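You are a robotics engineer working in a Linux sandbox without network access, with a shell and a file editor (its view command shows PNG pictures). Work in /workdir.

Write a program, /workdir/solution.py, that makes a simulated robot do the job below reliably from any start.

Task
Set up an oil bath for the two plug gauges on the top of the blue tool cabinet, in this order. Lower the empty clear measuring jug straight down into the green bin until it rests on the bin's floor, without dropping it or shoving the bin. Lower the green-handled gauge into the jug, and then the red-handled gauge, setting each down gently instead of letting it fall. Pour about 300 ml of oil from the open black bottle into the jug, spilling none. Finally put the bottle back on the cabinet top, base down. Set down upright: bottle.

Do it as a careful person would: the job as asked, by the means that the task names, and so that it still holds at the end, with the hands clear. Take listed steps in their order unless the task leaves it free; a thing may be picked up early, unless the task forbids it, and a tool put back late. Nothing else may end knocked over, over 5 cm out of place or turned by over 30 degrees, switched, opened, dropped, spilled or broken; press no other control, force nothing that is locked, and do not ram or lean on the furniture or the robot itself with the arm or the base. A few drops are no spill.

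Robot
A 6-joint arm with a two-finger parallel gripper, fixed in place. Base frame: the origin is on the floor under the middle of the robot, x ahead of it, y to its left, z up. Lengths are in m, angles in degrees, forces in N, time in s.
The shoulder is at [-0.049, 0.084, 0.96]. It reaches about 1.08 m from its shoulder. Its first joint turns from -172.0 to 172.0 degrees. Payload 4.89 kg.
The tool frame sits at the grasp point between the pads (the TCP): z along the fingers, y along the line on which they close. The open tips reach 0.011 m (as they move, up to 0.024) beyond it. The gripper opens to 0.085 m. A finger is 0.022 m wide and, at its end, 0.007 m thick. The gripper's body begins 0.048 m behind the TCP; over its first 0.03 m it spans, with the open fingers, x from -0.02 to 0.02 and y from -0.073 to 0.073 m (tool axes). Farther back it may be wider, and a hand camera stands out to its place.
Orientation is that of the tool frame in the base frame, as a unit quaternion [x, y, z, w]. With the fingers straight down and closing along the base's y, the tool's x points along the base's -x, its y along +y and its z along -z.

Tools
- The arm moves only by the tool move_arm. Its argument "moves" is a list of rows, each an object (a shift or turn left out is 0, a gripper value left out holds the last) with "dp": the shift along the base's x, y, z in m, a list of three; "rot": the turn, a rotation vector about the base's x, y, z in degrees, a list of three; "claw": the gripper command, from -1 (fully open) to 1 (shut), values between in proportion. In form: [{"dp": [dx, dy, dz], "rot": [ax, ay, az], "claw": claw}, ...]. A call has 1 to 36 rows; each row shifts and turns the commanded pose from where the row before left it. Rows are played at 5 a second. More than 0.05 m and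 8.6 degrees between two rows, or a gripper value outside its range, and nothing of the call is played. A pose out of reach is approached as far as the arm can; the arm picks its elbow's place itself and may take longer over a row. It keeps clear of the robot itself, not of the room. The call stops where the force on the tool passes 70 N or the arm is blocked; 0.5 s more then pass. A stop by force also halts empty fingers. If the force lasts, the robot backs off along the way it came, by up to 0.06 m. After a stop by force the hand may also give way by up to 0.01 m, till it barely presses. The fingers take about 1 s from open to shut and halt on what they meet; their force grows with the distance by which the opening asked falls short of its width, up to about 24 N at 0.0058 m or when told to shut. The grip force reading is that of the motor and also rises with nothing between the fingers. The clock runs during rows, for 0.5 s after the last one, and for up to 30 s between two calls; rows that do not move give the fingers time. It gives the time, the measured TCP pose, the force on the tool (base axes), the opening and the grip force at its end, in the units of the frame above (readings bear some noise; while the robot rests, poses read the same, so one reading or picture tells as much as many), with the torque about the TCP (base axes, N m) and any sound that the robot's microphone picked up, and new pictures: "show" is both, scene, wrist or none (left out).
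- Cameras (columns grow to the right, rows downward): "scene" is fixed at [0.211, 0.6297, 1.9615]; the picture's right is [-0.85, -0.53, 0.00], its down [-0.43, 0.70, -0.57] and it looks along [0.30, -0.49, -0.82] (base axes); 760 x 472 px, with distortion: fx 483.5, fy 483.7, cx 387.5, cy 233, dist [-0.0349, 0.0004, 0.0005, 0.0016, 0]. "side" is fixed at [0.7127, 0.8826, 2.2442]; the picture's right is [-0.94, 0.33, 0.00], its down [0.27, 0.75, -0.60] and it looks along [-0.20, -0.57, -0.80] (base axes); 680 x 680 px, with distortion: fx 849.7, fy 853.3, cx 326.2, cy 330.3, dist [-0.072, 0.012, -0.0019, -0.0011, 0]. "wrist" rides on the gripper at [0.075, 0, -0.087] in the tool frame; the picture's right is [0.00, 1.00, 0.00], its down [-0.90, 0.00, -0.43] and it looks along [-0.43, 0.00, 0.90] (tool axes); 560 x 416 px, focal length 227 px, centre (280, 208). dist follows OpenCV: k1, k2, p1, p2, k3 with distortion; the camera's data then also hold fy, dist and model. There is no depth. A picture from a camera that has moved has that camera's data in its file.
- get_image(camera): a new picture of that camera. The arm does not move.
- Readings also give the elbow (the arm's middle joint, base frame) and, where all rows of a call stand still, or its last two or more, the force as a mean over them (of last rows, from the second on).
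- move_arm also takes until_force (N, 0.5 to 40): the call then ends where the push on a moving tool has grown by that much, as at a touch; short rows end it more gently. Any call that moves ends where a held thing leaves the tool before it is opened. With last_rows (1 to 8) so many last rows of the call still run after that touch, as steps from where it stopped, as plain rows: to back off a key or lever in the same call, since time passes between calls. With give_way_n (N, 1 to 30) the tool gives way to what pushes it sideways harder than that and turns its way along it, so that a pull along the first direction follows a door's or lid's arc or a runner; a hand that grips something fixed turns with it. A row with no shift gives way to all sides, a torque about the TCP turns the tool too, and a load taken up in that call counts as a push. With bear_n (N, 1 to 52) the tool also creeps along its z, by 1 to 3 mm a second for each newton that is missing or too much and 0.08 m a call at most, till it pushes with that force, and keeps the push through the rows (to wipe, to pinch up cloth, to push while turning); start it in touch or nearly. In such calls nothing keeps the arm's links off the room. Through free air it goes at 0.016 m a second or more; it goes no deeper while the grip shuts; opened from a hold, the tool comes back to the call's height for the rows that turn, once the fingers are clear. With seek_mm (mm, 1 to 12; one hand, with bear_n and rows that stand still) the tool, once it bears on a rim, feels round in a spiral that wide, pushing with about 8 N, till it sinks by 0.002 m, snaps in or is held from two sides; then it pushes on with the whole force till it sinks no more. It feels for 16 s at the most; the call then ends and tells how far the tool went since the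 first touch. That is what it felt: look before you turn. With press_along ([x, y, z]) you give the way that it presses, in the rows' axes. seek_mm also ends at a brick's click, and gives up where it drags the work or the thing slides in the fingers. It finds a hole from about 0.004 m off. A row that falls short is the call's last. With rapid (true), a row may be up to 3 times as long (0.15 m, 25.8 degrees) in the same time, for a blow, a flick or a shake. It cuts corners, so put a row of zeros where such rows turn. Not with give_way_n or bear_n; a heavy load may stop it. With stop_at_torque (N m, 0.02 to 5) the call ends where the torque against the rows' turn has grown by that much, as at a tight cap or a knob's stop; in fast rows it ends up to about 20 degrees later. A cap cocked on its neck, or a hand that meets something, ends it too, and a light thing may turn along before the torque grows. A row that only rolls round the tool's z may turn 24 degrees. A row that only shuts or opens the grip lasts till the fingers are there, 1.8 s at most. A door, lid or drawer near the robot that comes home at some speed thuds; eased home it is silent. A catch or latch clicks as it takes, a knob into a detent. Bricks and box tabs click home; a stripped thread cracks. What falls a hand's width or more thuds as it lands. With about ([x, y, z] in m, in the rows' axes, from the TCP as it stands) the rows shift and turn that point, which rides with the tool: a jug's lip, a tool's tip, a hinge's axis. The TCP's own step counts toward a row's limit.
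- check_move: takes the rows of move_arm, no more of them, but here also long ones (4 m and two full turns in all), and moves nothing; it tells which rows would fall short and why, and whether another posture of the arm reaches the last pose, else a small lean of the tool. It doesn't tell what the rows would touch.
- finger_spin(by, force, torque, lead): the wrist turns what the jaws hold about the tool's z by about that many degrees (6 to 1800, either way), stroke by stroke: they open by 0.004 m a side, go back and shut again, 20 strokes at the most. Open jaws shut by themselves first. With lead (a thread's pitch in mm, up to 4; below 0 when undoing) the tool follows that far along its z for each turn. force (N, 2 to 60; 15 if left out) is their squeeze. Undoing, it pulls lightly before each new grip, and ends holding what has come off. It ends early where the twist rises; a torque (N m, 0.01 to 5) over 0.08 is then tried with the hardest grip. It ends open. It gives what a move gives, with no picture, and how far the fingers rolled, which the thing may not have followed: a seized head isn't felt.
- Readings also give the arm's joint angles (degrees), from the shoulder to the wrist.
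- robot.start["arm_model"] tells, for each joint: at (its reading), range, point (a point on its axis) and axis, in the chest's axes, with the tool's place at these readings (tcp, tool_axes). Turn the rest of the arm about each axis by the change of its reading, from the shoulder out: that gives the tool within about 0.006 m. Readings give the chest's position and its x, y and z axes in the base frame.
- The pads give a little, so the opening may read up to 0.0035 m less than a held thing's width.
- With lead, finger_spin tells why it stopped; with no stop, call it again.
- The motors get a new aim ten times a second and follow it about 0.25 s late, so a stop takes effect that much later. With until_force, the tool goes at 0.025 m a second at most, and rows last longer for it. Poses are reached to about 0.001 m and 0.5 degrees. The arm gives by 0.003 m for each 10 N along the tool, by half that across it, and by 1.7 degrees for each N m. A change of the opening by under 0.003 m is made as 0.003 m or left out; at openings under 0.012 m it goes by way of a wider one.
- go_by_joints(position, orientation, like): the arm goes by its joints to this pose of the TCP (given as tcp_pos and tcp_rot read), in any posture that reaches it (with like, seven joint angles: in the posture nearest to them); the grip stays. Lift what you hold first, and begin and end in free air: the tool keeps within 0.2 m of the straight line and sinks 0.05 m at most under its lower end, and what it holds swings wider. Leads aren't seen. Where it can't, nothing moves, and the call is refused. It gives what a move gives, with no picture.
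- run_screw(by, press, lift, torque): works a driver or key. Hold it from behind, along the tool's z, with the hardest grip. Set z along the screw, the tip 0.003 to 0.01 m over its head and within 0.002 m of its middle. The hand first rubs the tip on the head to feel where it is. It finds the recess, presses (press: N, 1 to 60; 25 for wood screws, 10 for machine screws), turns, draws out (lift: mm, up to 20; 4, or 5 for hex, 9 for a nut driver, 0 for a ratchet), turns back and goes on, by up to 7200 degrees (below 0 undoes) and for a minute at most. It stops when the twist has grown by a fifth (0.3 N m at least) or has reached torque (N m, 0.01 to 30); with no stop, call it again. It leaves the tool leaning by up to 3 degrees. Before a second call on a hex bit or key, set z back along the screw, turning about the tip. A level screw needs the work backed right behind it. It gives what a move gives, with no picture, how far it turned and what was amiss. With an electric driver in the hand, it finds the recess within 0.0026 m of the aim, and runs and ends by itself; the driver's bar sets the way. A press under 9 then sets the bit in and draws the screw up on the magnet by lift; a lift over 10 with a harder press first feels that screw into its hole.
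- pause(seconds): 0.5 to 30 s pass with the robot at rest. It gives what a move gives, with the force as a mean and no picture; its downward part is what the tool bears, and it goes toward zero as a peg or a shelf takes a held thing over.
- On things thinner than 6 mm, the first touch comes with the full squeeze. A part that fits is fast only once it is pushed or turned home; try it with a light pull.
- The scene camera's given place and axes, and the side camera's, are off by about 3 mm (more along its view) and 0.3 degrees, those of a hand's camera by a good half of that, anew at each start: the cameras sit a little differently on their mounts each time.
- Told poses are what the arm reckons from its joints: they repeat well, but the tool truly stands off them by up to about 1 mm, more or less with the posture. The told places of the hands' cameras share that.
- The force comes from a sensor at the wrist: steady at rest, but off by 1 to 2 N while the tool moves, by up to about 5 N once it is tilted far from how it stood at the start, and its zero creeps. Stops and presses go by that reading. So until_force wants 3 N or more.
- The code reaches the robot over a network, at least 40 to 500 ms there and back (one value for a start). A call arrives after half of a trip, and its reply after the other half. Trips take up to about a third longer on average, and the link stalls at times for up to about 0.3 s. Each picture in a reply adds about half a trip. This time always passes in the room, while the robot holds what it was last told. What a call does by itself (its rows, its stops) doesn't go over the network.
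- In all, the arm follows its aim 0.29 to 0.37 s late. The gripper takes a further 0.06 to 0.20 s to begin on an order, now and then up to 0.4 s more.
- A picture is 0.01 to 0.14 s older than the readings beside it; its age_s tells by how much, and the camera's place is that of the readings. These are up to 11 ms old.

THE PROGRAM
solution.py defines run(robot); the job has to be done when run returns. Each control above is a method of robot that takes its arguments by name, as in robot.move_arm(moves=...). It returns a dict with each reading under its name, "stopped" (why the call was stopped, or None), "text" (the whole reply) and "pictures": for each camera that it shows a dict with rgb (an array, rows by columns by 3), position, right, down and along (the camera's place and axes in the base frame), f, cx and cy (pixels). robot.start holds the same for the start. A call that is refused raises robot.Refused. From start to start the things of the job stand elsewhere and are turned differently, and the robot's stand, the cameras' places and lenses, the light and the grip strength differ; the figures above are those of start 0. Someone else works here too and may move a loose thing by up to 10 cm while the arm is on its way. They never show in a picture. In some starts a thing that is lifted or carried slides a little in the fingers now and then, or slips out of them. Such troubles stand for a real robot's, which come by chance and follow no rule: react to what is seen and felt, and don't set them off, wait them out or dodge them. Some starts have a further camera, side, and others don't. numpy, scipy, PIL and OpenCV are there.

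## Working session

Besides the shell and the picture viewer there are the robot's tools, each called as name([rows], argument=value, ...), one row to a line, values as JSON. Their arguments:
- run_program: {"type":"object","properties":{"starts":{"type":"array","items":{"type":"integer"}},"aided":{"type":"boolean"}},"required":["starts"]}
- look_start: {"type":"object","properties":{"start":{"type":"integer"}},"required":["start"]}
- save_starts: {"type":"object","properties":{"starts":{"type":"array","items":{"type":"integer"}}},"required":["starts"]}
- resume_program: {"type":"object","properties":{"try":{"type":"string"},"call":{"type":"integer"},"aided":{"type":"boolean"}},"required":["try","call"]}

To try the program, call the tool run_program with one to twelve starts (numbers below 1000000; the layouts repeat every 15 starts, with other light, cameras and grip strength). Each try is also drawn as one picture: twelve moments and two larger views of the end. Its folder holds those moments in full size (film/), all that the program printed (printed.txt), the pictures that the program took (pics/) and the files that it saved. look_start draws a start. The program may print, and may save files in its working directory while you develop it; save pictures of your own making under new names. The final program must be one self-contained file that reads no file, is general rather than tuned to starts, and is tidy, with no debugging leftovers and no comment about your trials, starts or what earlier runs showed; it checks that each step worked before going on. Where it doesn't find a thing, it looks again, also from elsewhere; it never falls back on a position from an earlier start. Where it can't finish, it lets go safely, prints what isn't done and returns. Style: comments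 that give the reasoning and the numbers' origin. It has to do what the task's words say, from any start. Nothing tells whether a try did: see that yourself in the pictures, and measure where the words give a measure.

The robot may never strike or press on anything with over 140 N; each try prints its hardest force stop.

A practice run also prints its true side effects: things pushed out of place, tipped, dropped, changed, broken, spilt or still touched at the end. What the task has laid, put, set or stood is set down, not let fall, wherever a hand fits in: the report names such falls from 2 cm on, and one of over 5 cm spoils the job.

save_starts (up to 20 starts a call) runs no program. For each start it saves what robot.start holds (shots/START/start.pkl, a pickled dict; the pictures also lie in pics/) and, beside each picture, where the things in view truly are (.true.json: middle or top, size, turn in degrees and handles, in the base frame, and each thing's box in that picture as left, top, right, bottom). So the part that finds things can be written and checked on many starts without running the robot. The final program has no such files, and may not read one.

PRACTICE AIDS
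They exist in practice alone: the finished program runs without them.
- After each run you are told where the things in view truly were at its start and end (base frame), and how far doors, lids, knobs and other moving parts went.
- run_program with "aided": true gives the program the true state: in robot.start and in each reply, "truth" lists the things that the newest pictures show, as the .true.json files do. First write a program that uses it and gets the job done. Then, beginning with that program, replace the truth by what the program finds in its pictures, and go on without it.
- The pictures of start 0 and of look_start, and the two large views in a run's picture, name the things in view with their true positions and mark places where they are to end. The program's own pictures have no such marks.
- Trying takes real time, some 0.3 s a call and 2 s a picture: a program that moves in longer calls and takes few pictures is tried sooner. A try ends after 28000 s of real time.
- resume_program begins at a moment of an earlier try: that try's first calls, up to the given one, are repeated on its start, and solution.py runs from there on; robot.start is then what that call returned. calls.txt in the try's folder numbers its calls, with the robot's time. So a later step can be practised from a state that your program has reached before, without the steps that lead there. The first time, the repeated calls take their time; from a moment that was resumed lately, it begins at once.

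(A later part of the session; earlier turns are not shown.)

View /workdir/dev/m.png

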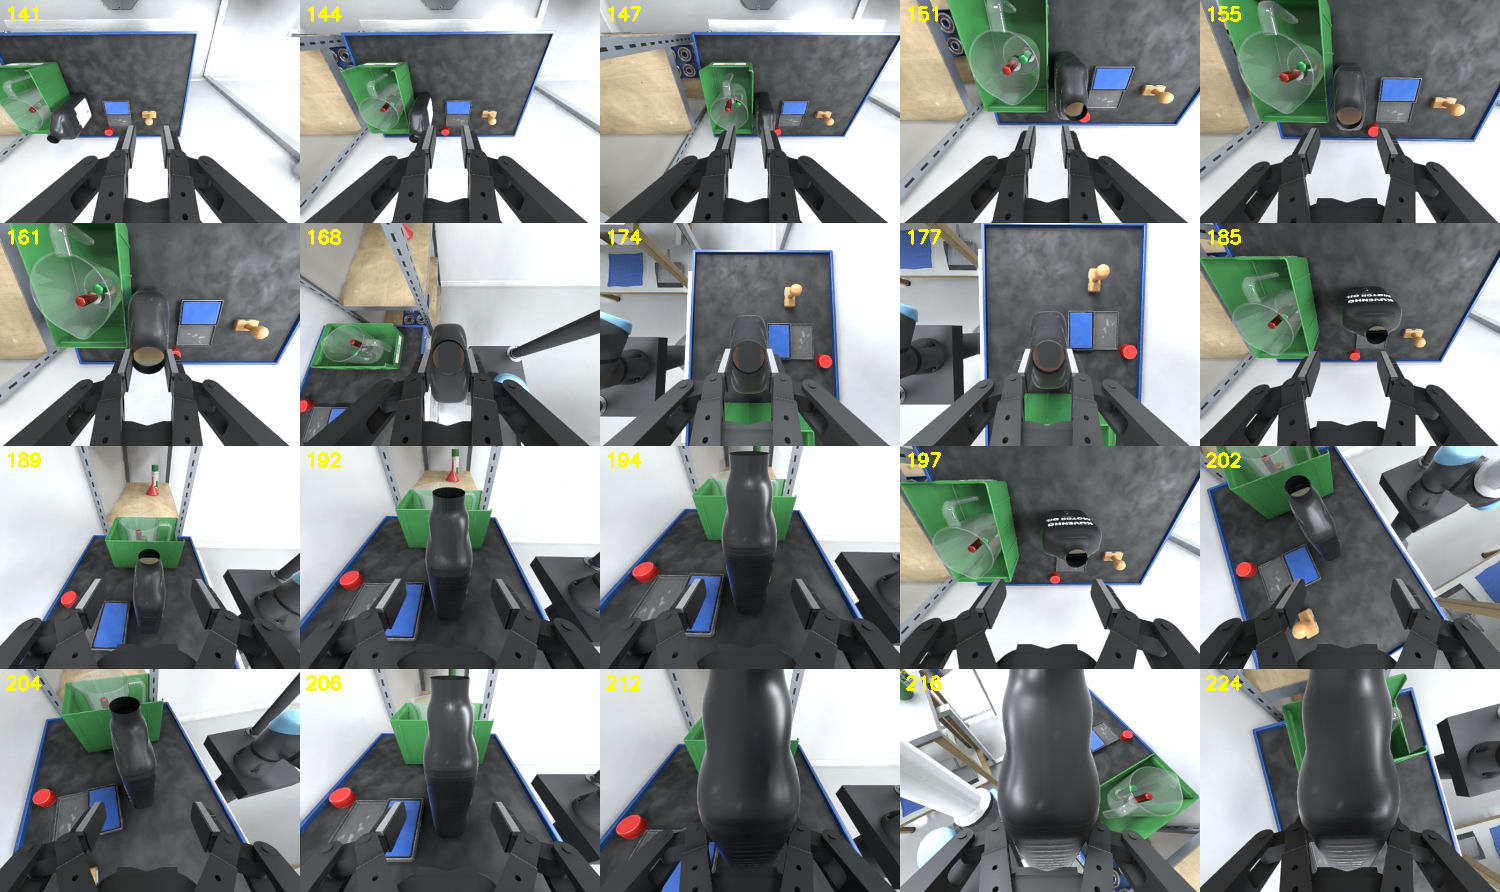

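run_program(starts=[315,1516,2720,4431,5557,6668,7779,8891,12342,23458,34574,45685])

```text
start 315: the program ran to its end; ended at 561 s after 269 calls; force stops 0; side effects: none; picture: runs/033_start315/film.png
truly, at the start (base frame, m): measuring jug middle [0.484, 0.28, 1.032], turned -90.0 degrees; parts bin middle [0.555, -0.091, 1.022], turned -178.0 degrees; green plug gauge middle [0.681, 0.345, 1.008], turned 97.0 degrees; red plug gauge middle [0.767, 0.294, 1.008], turned 8.0 degrees; motor oil bottle middle [0.498, 0.104, 1.071], turned 157.0 degrees; tool cabinet top top [0.618, 0.12, 0.96], turned -90.0 degrees
truly, at the end (base frame, m): measuring jug middle [0.558, -0.09, 1.036], turned 92.0 degrees; parts bin middle [0.555, -0.091, 1.022], turned -178.0 degrees; green plug gauge middle [0.582, -0.104, 1.016], turned 84.0 degrees; red plug gauge middle [0.535, -0.103, 1.016], turned -175.0 degrees; motor oil bottle middle [0.495, 0.103, 1.071], turned 156.0 degrees; tool cabinet top top [0.618, 0.12, 0.96], turned -90.0 degrees; ink pad middle [0.68, 0.135, 0.968], turned -90.0 degrees; rubber stamp middle [0.68, 0.275, 0.999], turned -90.0 degrees; lid middle [0.78, 0.075, 0.971], turned -90.0 degrees; top tool cabinet drawer middle [0.516, 0.12, 0.863], slid to 0.0 (shut 0.0, open 0.375)
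truly, parts that move: top tool cabinet drawer slides from 0 (shut) to 375 (open) mm: 0 at the start, 0 to 0 on the way, 0 at the end; second tool cabinet drawer slides from 0 (shut) to 375 (open) mm: 0 at the start, 0 to 0 on the way, 0 at the end; third tool cabinet drawer slides from 0 (shut) to 375 (open) mm: 0 at the start, 0 to 0 on the way, 0 at the end
Oil poured: 318 ml; seen at the end: 323 ml
Done.

start 1516: the program ran to its end; ended at 466 s after 257 calls; force stops 0; side effects: none; picture: runs/033_start1516/film.png
truly, at the start (base frame, m): measuring jug middle [0.476, 0.366, 1.032], turned 86.0 degrees; parts bin middle [0.603, -0.13, 1.022], turned 92.0 degrees; green plug gauge middle [0.767, 0.285, 1.008], turned 37.0 degrees; red plug gauge middle [0.697, 0.349, 1.008], turned 76.0 degrees; motor oil bottle middle [0.446, 0.16, 1.071], turned -75.0 degrees; tool cabinet top top [0.618, 0.12, 0.96], turned -90.0 degrees
truly, at the end (base frame, m): measuring jug middle [0.601, -0.129, 1.036], turned 3.0 degrees; parts bin middle [0.603, -0.13, 1.022], turned 92.0 degrees; green plug gauge middle [0.576, -0.15, 1.016], turned -86.0 degrees; red plug gauge middle [0.605, -0.116, 1.016], turned 123.0 degrees; motor oil bottle middle [0.446, 0.162, 1.071], turned -74.0 degrees; tool cabinet top top [0.618, 0.12, 0.96], turned -90.0 degrees; ink pad middle [0.645, 0.16, 0.968], turned -90.0 degrees; lid middle [0.745, 0.1, 0.971], turned -90.0 degrees; rubber stamp middle [0.645, 0.3, 0.999], turned -90.0 degrees; top tool cabinet drawer middle [0.516, 0.12, 0.863], slid to 0.0 (shut 0.0, open 0.375)
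truly, parts that move: top tool cabinet drawer slides from 0 (shut) to 375 (open) mm: 0 at the start, 0 to 0 on the way, 0 at the end; second tool cabinet drawer slides from 0 (shut) to 375 (open) mm: 0 at the start, 0 to 0 on the way, 0 at the end; third tool cabinet drawer slides from 0 (shut) to 375 (open) mm: 0 at the start, 0 to 0 on the way, 0 at the end
Oil poured: 318 ml; seen at the end: 318 ml
Done.

start 2720: the program ran to its end; ended at 581 s after 278 calls; force stops 0; side effects: none; picture: runs/033_start2720/film.png
truly, at the start (base frame, m): measuring jug middle [0.505, 0.269, 1.032], turned 116.0 degrees; parts bin middle [0.587, -0.197, 1.022], turned -83.0 degrees; green plug gauge middle [0.786, 0.26, 1.008], turned 108.0 degrees; red plug gauge middle [0.763, 0.202, 1.008], turned 159.0 degrees; motor oil bottle middle [0.464, 0.091, 1.071], turned -161.0 degrees; tool cabinet top top [0.618, 0.02, 0.96], turned -90.0 degrees
truly, at the end (base frame, m): measuring jug middle [0.589, -0.198, 1.036], turned 11.0 degrees; parts bin middle [0.587, -0.197, 1.022], turned -83.0 degrees; green plug gauge middle [0.58, -0.223, 1.016], turned 9.0 degrees; red plug gauge middle [0.571, -0.178, 1.016], turned -109.0 degrees; motor oil bottle middle [0.461, 0.089, 1.071], turned -161.0 degrees; tool cabinet top top [0.618, 0.02, 0.96], turned -90.0 degrees; ink pad middle [0.68, 0.089, 0.968], turned -90.0 degrees; lid middle [0.78, 0.029, 0.971], turned -90.0 degrees; rubber stamp middle [0.68, 0.229, 0.999], turned -90.0 degrees; top tool cabinet drawer middle [0.516, 0.02, 0.863], slid to 0.0 (shut 0.0, open 0.375)
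truly, parts that move: top tool cabinet drawer slides from 0 (shut) to 375 (open) mm: 0 at the start, 0 to 0 on the way, 0 at the end; second tool cabinet drawer slides from 0 (shut) to 375 (open) mm: 0 at the start, 0 to 0 on the way, 0 at the end; third tool cabinet drawer slides from 0 (shut) to 375 (open) mm: 0 at the start, 0 to 0 on the way, 0 at the end
Oil poured: 310 ml; seen at the end: 304 ml
Done.

start 4431: the program ran to its end; ended at 492 s after 306 calls; force stops 0; side effects: none; picture: runs/033_start4431/film.png
truly, at the start (base frame, m): measuring jug middle [0.496, 0.264, 1.032], turned -175.0 degrees; parts bin middle [0.687, -0.19, 1.022], turned 118.0 degrees; green plug gauge middle [0.803, 0.188, 1.008], turned 131.0 degrees; red plug gauge middle [0.76, 0.083, 1.008], turned 53.0 degrees; motor oil bottle middle [0.468, -0.089, 1.071], turned -41.0 degrees; tool cabinet top top [0.618, 0.02, 0.96], turned -90.0 degrees; rubber stamp middle [0.623, 0.2, 0.999], turned -90.0 degrees; ink pad middle [0.623, 0.06, 0.968], turned -90.0 degrees
truly, at the end (base frame, m): measuring jug middle [0.685, -0.187, 1.036], turned 28.0 degrees; parts bin middle [0.687, -0.19, 1.022], turned 118.0 degrees; green plug gauge middle [0.683, -0.214, 1.016], turned 73.0 degrees; red plug gauge middle [0.661, -0.177, 1.016], turned 174.0 degrees; motor oil bottle middle [0.499, 0.031, 1.071], turned -106.0 degrees; tool cabinet top top [0.618, 0.02, 0.96], turned -90.0 degrees; lid middle [0.723, 0.0, 0.971], turned -90.0 degrees; ink pad middle [0.623, 0.06, 0.968], turned -90.0 degrees; rubber stamp middle [0.623, 0.2, 0.999], turned -90.0 degrees; top tool cabinet drawer middle [0.516, 0.02, 0.863], slid to 0.0 (shut 0.0, open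 0.375)
truly, parts that move: top tool cabinet drawer slides from 0 (shut) to 375 (open) mm: 0 at the start, 0 to 0 on the way, 0 at the end; second tool cabinet drawer slides from 0 (shut) to 375 (open) mm: 0 at the start, 0 to 0 on the way, 0 at the end; third tool cabinet drawer slides from 0 (shut) to 375 (open) mm: 0 at the start, 0 to 0 on the way, 0 at the end
Oil poured: 294 ml; seen at the end: 304 ml
Done.

start 5557: the program ran to its end; ended at 655 s after 336 calls; force stops 0; side effects: none; picture: runs/033_start5557/film.png
truly, at the start (base frame, m): measuring jug middle [0.505, 0.328, 1.032], turned 155.0 degrees; parts bin middle [0.587, -0.133, 1.022], turned -88.0 degrees; green plug gauge middle [0.732, 0.171, 1.008], turned -43.0 degrees; red plug gauge middle [0.716, 0.31, 1.008], turned -171.0 degrees; motor oil bottle middle [0.491, 0.047, 1.071], turned 143.0 degrees; tool cabinet top top [0.618, 0.07, 0.96], turned -90.0 degrees; box of panel pins middle [0.462, -0.491, 1.398], turned -85.0 degrees
truly, at the end (base frame, m): measuring jug middle [0.588, -0.132, 1.036], turned 2.0 degrees; parts bin middle [0.587, -0.133, 1.022], turned -88.0 degrees; green plug gauge middle [0.576, -0.154, 1.016], turned -121.0 degrees; red plug gauge middle [0.57, -0.107, 1.016], turned -73.0 degrees; motor oil bottle middle [0.501, 0.133, 1.071], turned 150.0 degrees; tool cabinet top top [0.618, 0.07, 0.96], turned -90.0 degrees; ink pad middle [0.68, 0.077, 0.968], turned -90.0 degrees; rubber stamp middle [0.68, 0.217, 0.999], turned -90.0 degrees; lid middle [0.78, 0.017, 0.971], turned -90.0 degrees; top tool cabinet drawer middle [0.516, 0.07, 0.863], slid to 0.0 (shut 0.0, open 0.375)
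truly, parts that move: top tool cabinet drawer slides from 0 (shut) to 375 (open) mm: 0 at the start, 0 to 0 on the way, 0 at the end; second tool cabinet drawer slides from 0 (shut) to 375 (open) mm: 0 at the start, 0 to 0 on the way, 0 at the end; third tool cabinet drawer slides from 0 (shut) to 375 (open) mm: 0 at the start, 0 to 0 on the way, 0 at the end
Oil poured: 280 ml; seen at the end: 276 ml
Done.

start 6668: the program ran to its end; ended at 567 s after 309 calls; force stops 0; side effects: none; picture: runs/033_start6668/film.png
truly, at the start (base frame, m): measuring jug middle [0.577, 0.251, 1.032], turned 161.0 degrees; parts bin middle [0.581, -0.208, 1.022], turned 97.0 degrees; green plug gauge middle [0.76, 0.322, 1.008], turned 38.0 degrees; red plug gauge middle [0.795, 0.191, 1.008], turned -117.0 degrees; motor oil bottle middle [0.531, -0.041, 1.071], turned 171.0 degrees; tool cabinet top top [0.618, 0.02, 0.96], turned -90.0 degrees
truly, at the end (base frame, m): measuring jug middle [0.583, -0.208, 1.036], turned 8.0 degrees; parts bin middle [0.581, -0.208, 1.022], turned 97.0 degrees; green plug gauge middle [0.573, -0.231, 1.016], turned -50.0 degrees; red plug gauge middle [0.565, -0.187, 1.016], turned -16.0 degrees; motor oil bottle middle [0.475, 0.043, 1.071], turned 26.0 degrees; tool cabinet top top [0.618, 0.02, 0.96], turned -90.0 degrees; ink pad middle [0.71, 0.06, 0.968], turned -90.0 degrees; rubber stamp middle [0.71, 0.2, 0.999], turned -90.0 degrees; lid middle [0.81, 0.0, 0.971], turned -90.0 degrees; top tool cabinet drawer middle [0.516, 0.02, 0.863], slid to 0.0 (shut 0.0, open 0.375)
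truly, parts that move: top tool cabinet drawer slides from 0 (shut) to 375 (open) mm: 0 at the start, 0 to 0 on the way, 0 at the end; second tool cabinet drawer slides from 0 (shut) to 375 (open) mm: 0 at the start, 0 to 0 on the way, 0 at the end; third tool cabinet drawer slides from 0 (shut) to 375 (open) mm: 0 at the start, 0 to 0 on the way, 0 at the end
Oil poured: 292 ml; seen at the end: 290 ml
Done.

start 7779: the program ran to its end; ended at 507 s after 312 calls; force stops 0; side effects: none; picture: runs/033_start7779/film.png
truly, at the start (base frame, m): measuring jug middle [0.535, 0.306, 1.032], turned -90.0 degrees; parts bin middle [0.693, -0.107, 1.022], turned 87.0 degrees; green plug gauge middle [0.802, 0.232, 1.008], turned 51.0 degrees; red plug gauge middle [0.773, 0.357, 1.008], turned -1.0 degrees; motor oil bottle middle [0.486, 0.159, 1.071], turned -161.0 degrees; tool cabinet top top [0.618, 0.07, 0.96], turned -90.0 degrees
truly, at the end (base frame, m): measuring jug middle [0.691, -0.104, 1.036], turned 176.0 degrees; parts bin middle [0.693, -0.107, 1.022], turned 87.0 degrees; green plug gauge middle [0.706, -0.08, 1.016], turned 137.0 degrees; red plug gauge middle [0.702, -0.126, 1.016], turned -94.0 degrees; motor oil bottle middle [0.486, 0.159, 1.071], turned -161.0 degrees; tool cabinet top top [0.618, 0.07, 0.96], turned -90.0 degrees; lid middle [0.78, 0.077, 0.971], turned -90.0 degrees; ink pad middle [0.68, 0.137, 0.968], turned -90.0 degrees; rubber stamp middle [0.68, 0.277, 0.999], turned -90.0 degrees; top tool cabinet drawer middle [0.516, 0.07, 0.863], slid to 0.0 (shut 0.0, open 0.375)
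truly, parts that move: top tool cabinet drawer slides from 0 (shut) to 375 (open) mm: 0 at the start, 0 to 0 on the way, 0 at the end; second tool cabinet drawer slides from 0 (shut) to 375 (open) mm: 0 at the start, 0 to 0 on the way, 0 at the end; third tool cabinet drawer slides from 0 (shut) to 375 (open) mm: 0 at the start, 0 to 0 on the way, 0 at the end
Oil poured: 300 ml; seen at the end: 298 ml
Done.

start 8891: the program ran to its end; ended at 409 s after 247 calls; force stops 0; side effects: none; picture: runs/033_start8891/film.png
truly, at the start (base frame, m): measuring jug middle [0.476, 0.281, 1.032], turned 32.0 degrees; parts bin middle [0.56, -0.129, 1.022], turned 88.0 degrees; green plug gauge middle [0.693, 0.329, 1.008], turned -49.0 degrees; red plug gauge middle [0.771, 0.201, 1.008], turned -110.0 degrees; motor oil bottle middle [0.438, 0.095, 1.071], turned 156.0 degrees; tool cabinet top top [0.568, 0.07, 0.96], turned -90.0 degrees; ink pad middle [0.63, 0.079, 0.968], turned -90.0 degrees
truly, at the end (base frame, m): measuring jug middle [0.558, -0.127, 1.036], turned -2.0 degrees; parts bin middle [0.56, -0.129, 1.022], turned 88.0 degrees; green plug gauge middle [0.542, -0.148, 1.016], turned -140.0 degrees; red plug gauge middle [0.547, -0.103, 1.016], turned -30.0 degrees; motor oil bottle middle [0.44, 0.093, 1.071], turned 156.0 degrees; tool cabinet top top [0.568, 0.07, 0.96], turned -90.0 degrees; ink pad middle [0.63, 0.079, 0.968], turned -90.0 degrees; rubber stamp middle [0.63, 0.219, 0.999], turned -90.0 degrees; lid middle [0.73, 0.019, 0.971], turned -90.0 degrees; top tool cabinet drawer middle [0.466, 0.07, 0.863], slid to 0.0 (shut 0.0, open 0.375)
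truly, parts that move: top tool cabinet drawer slides from 0 (shut) to 375 (open) mm: 0 at the start, 0 to 0 on the way, 0 at the end; second tool cabinet drawer slides from 0 (shut) to 375 (open) mm: 0 at the start, 0 to 0 on the way, 0 at the end; third tool cabinet drawer slides from 0 (shut) to 375 (open) mm: 0 at the start, 0 to 0 on the way, 0 at the end
Oil poured: 288 ml; seen at the end: 288 ml
Done.

start 12342: the program ran to its end; ended at 510 s after 276 calls; force stops 0; side effects: none; picture: runs/033_start12342/film.png
truly, at the start (base frame, m): measuring jug middle [0.466, 0.281, 1.032], turned 3.0 degrees; parts bin middle [0.472, -0.13, 1.022], turned 94.0 degrees; green plug gauge middle [0.584, 0.385, 1.008], turned -71.0 degrees; red plug gauge middle [0.705, 0.366, 1.008], turned 177.0 degrees; motor oil bottle middle [0.431, 0.04, 1.071], turned 60.0 degrees; tool cabinet top top [0.568, 0.07, 0.96], turned -90.0 degrees
truly, at the end (base frame, m): measuring jug middle [0.471, -0.127, 1.036], turned 5.0 degrees; parts bin middle [0.472, -0.13, 1.022], turned 94.0 degrees; green plug gauge middle [0.456, -0.105, 1.016], turned 23.0 degrees; red plug gauge middle [0.453, -0.147, 1.016], turned 73.0 degrees; motor oil bottle middle [0.432, 0.042, 1.071], turned 59.0 degrees; tool cabinet top top [0.568, 0.07, 0.96], turned -90.0 degrees; ink pad middle [0.658, 0.11, 0.968], turned -90.0 degrees; rubber stamp middle [0.658, 0.25, 0.999], turned -90.0 degrees; top tool cabinet drawer middle [0.466, 0.07, 0.863], slid to 0.0 (shut 0.0, open 0.375); lid middle [0.758, 0.05, 0.971], turned -90.0 degrees
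truly, parts that move: top tool cabinet drawer slides from 0 (shut) to 375 (open) mm: 0 at the start, 0 to 0 on the way, 0 at the end; second tool cabinet drawer slides from 0 (shut) to 375 (open) mm: 0 at the start, 0 to 0 on the way, 0 at the end; third tool cabinet drawer slides from 0 (shut) to 375 (open) mm: 0 at the start, 0 to 0 on the way, 0 at the end
Oil poured: 308 ml; seen at the end: 282 ml
Done.

start 23458: the program ran to its end; ended at 455 s after 261 calls; force stops 0; side effects: none; picture: runs/033_start23458/film.png
truly, at the start (base frame, m): measuring jug middle [0.461, 0.307, 1.032], turned -105.0 degrees; parts bin middle [0.664, -0.069, 1.022], turned 3.0 degrees; green plug gauge middle [0.81, 0.285, 1.008], turned -135.0 degrees; red plug gauge middle [0.628, 0.333, 1.008], turned 6.0 degrees; motor oil bottle middle [0.453, 0.024, 1.071], turned 95.0 degrees; tool cabinet top top [0.618, 0.12, 0.96], turned -90.0 degrees
truly, at the end (base frame, m): measuring jug middle [0.663, -0.067, 1.036], turned -89.0 degrees; parts bin middle [0.664, -0.069, 1.022], turned 3.0 degrees; green plug gauge middle [0.642, -0.061, 1.016], turned 46.0 degrees; red plug gauge middle [0.682, -0.045, 1.016], turned 24.0 degrees; motor oil bottle middle [0.451, 0.016, 1.071], turned 94.0 degrees; tool cabinet top top [0.618, 0.12, 0.96], turned -90.0 degrees; ink pad middle [0.68, 0.121, 0.968], turned -90.0 degrees; rubber stamp middle [0.68, 0.261, 0.999], turned -90.0 degrees; lid middle [0.78, 0.061, 0.971], turned -90.0 degrees; top tool cabinet drawer middle [0.516, 0.12, 0.863], slid to 0.0 (shut 0.0, open 0.375)
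truly, parts that move: top tool cabinet drawer slides from 0 (shut) to 375 (open) mm: 0 at the start, 0 to 0 on the way, 0 at the end; second tool cabinet drawer slides from 0 (shut) to 375 (open) mm: 0 at the start, 0 to 0 on the way, 0 at the end; third tool cabinet drawer slides from 0 (shut) to 375 (open) mm: 0 at the start, 0 to 0 on the way, 0 at the end
Oil poured: 306 ml; seen at the end: 290 ml
Done.

start 34574: the program ran to its end; ended at 461 s after 286 calls; force stops 0; side effects: none; picture: runs/033_start34574/film.png
truly, at the start (base frame, m): measuring jug middle [0.173, 0.535, 1.032], turned 135.0 degrees; parts bin middle [0.535, 0.427, 1.022], turned -43.0 degrees; green plug gauge middle [0.447, 0.741, 1.008], turned 45.0 degrees; red plug gauge middle [0.52, 0.702, 1.008], turned -117.0 degrees; motor oil bottle middle [0.336, 0.463, 1.071], turned -46.0 degrees; tool cabinet top top [0.423, 0.522, 0.96], turned -45.0 degrees; box of panel pins middle [0.71, 0.015, 1.398], turned -40.0 degrees
truly, at the end (base frame, m): measuring jug middle [0.536, 0.426, 1.036], turned -132.0 degrees; parts bin middle [0.535, 0.427, 1.022], turned -43.0 degrees; green plug gauge middle [0.53, 0.449, 1.016], turned 137.0 degrees; red plug gauge middle [0.563, 0.419, 1.016], turned 164.0 degrees; motor oil bottle middle [0.334, 0.463, 1.071], turned -46.0 degrees; tool cabinet top top [0.423, 0.522, 0.96], turned -45.0 degrees; ink pad middle [0.456, 0.612, 0.968], turned -45.0 degrees; rubber stamp middle [0.358, 0.711, 0.999], turned -45.0 degrees; lid middle [0.57, 0.641, 0.971], turned -45.0 degrees; top tool cabinet drawer middle [0.35, 0.45, 0.863], slid to 0.0 (shut 0.0, open 0.375)
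truly, parts that move: top tool cabinet drawer slides from 0 (shut) to 375 (open) mm: 0 at the start, 0 to 0 on the way, 0 at the end; second tool cabinet drawer slides from 0 (shut) to 375 (open) mm: 0 at the start, 0 to 0 on the way, 0 at the end; third tool cabinet drawer slides from 0 (shut) to 375 (open) mm: 0 at the start, 0 to 0 on the way, 0 at the end
Oil poured: 304 ml; seen at the end: 292 ml
Done.

start 45685: the program ran to its end; ended at 618 s after 347 calls; force stops 0; side effects: none; picture: runs/033_start45685/film.png
truly, at the start (base frame, m): measuring jug middle [0.481, 0.238, 1.032], turned -35.0 degrees; parts bin middle [0.582, -0.089, 1.022], turned -101.0 degrees; green plug gauge middle [0.8, 0.238, 1.008], turned -159.0 degrees; red plug gauge middle [0.816, 0.34, 1.008], turned -103.0 degrees; motor oil bottle middle [0.51, 0.068, 1.071], turned 0.0 degrees; tool cabinet top top [0.618, 0.07, 0.96], turned -90.0 degrees
truly, at the end (base frame, m): measuring jug middle [0.582, -0.088, 1.036], turned 169.0 degrees; parts bin middle [0.582, -0.089, 1.022], turned -101.0 degrees; green plug gauge middle [0.6, -0.067, 1.016], turned -72.0 degrees; red plug gauge middle [0.59, -0.112, 1.016], turned 164.0 degrees; motor oil bottle middle [0.495, 0.176, 1.071], turned -75.0 degrees; tool cabinet top top [0.618, 0.07, 0.96], turned -90.0 degrees; ink pad middle [0.68, 0.128, 0.968], turned -90.0 degrees; rubber stamp middle [0.68, 0.268, 0.999], turned -90.0 degrees; lid middle [0.78, 0.068, 0.971], turned -90.0 degrees; top tool cabinet drawer middle [0.516, 0.07, 0.863], slid to 0.0 (shut 0.0, open 0.375)
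truly, parts that move: top tool cabinet drawer slides from 0 (shut) to 375 (open) mm: 0 at the start, 0 to 0 on the way, 0 at the end; second tool cabinet drawer slides from 0 (shut) to 375 (open) mm: 0 at the start, 0 to 0 on the way, 0 at the end; third tool cabinet drawer slides from 0 (shut) to 375 (open) mm: 0 at the start, 0 to 0 on the way, 0 at the end
pouring the oil: the oil bottle is not where it was
Oil poured: 292 ml; seen at the end: 300 ml
Done.
```

```bash
cd /workdir && cmp solution.py runs/033_start315/solution.py && echo same; grep -c "LOG\|truth\|pickle" solution.py; for f in runs/0{29,30,33}_*/printed.txt; do grep -v "^Done\|^Oil" $f | sed "s|^|$(dirname $f | cut -d_ -f2) |"; done; cat runs/0{29,30,33}_*/printed.txt | grep -o "end: [0-9]*" | cut -d' ' -f2 | sort -n | tr '\n' ' '
```

```text
same
0
start202 lowering the jug into the bin: the measuring jug is not where it was
start207 lowering the jug into the bin: the measuring jug is not where it was
start1007 lowering the jug into the bin: the fingers missed the measuring jug
start214 lowering the jug into the bin: the measuring jug is not where it was
start3003 lowering the jug into the bin: the measuring jug is not where it was
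start3003 pouring the oil: no clear way was found
start3003 pouring the oil: the oil bottle is not where it was
start60006 lowering the jug into the bin: the measuring jug is not where it was
start800003 lowering the jug into the bin: the measuring jug is not where it was
start900010 pouring the oil: the fingers missed the oil bottle
start45685 pouring the oil: the oil bottle is not where it was
260 276 278 280 282 282 284 286 286 288 288 288 290 290 290 292 296 296 296 298 298 298 300 300 302 304 304 306 306 306 308 310 314 314 318 323 
```

View /workdir/runs/033_start45685/film.png

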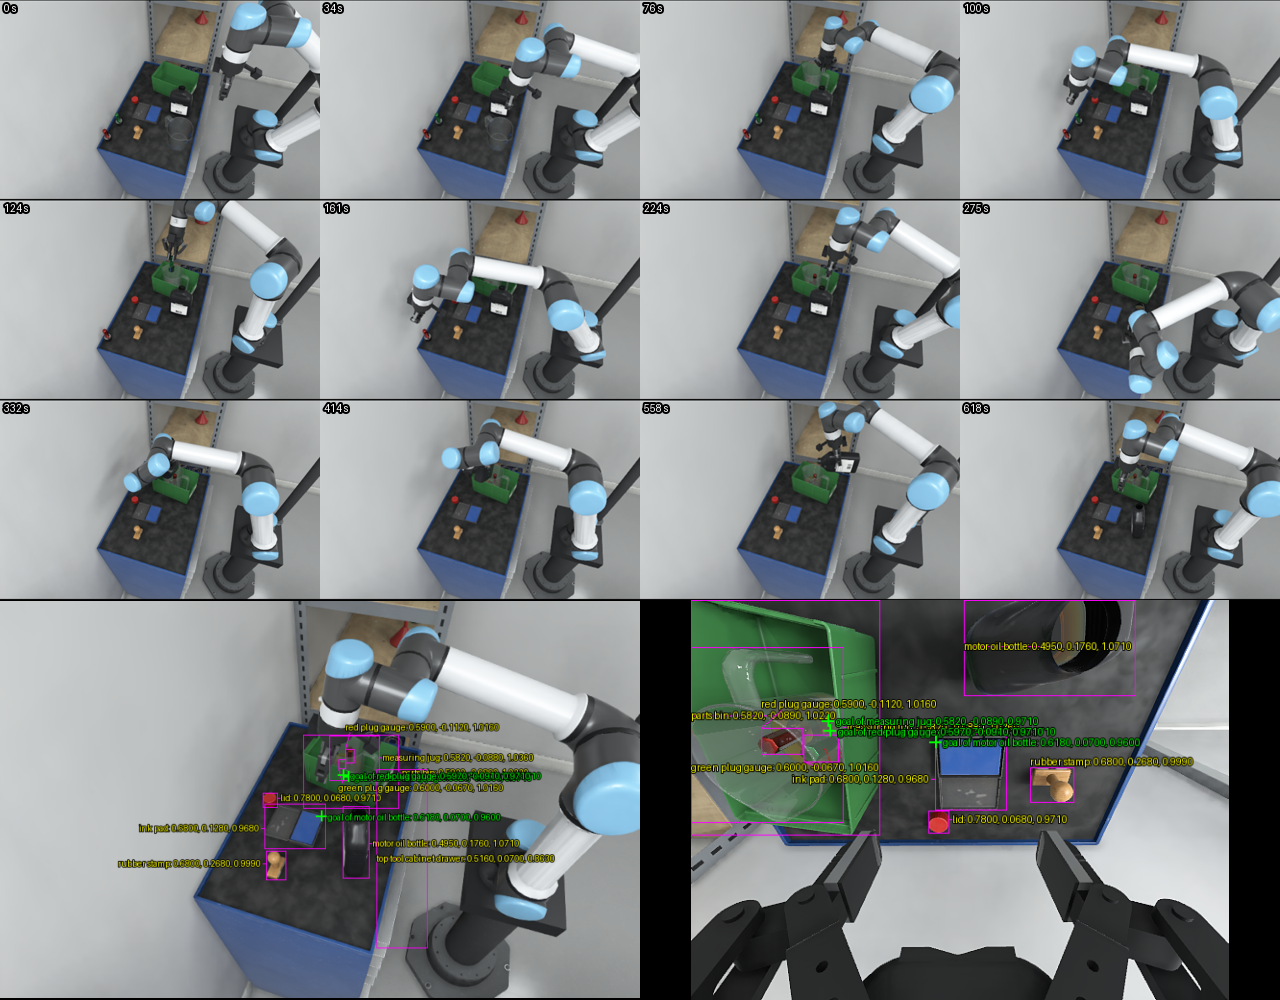

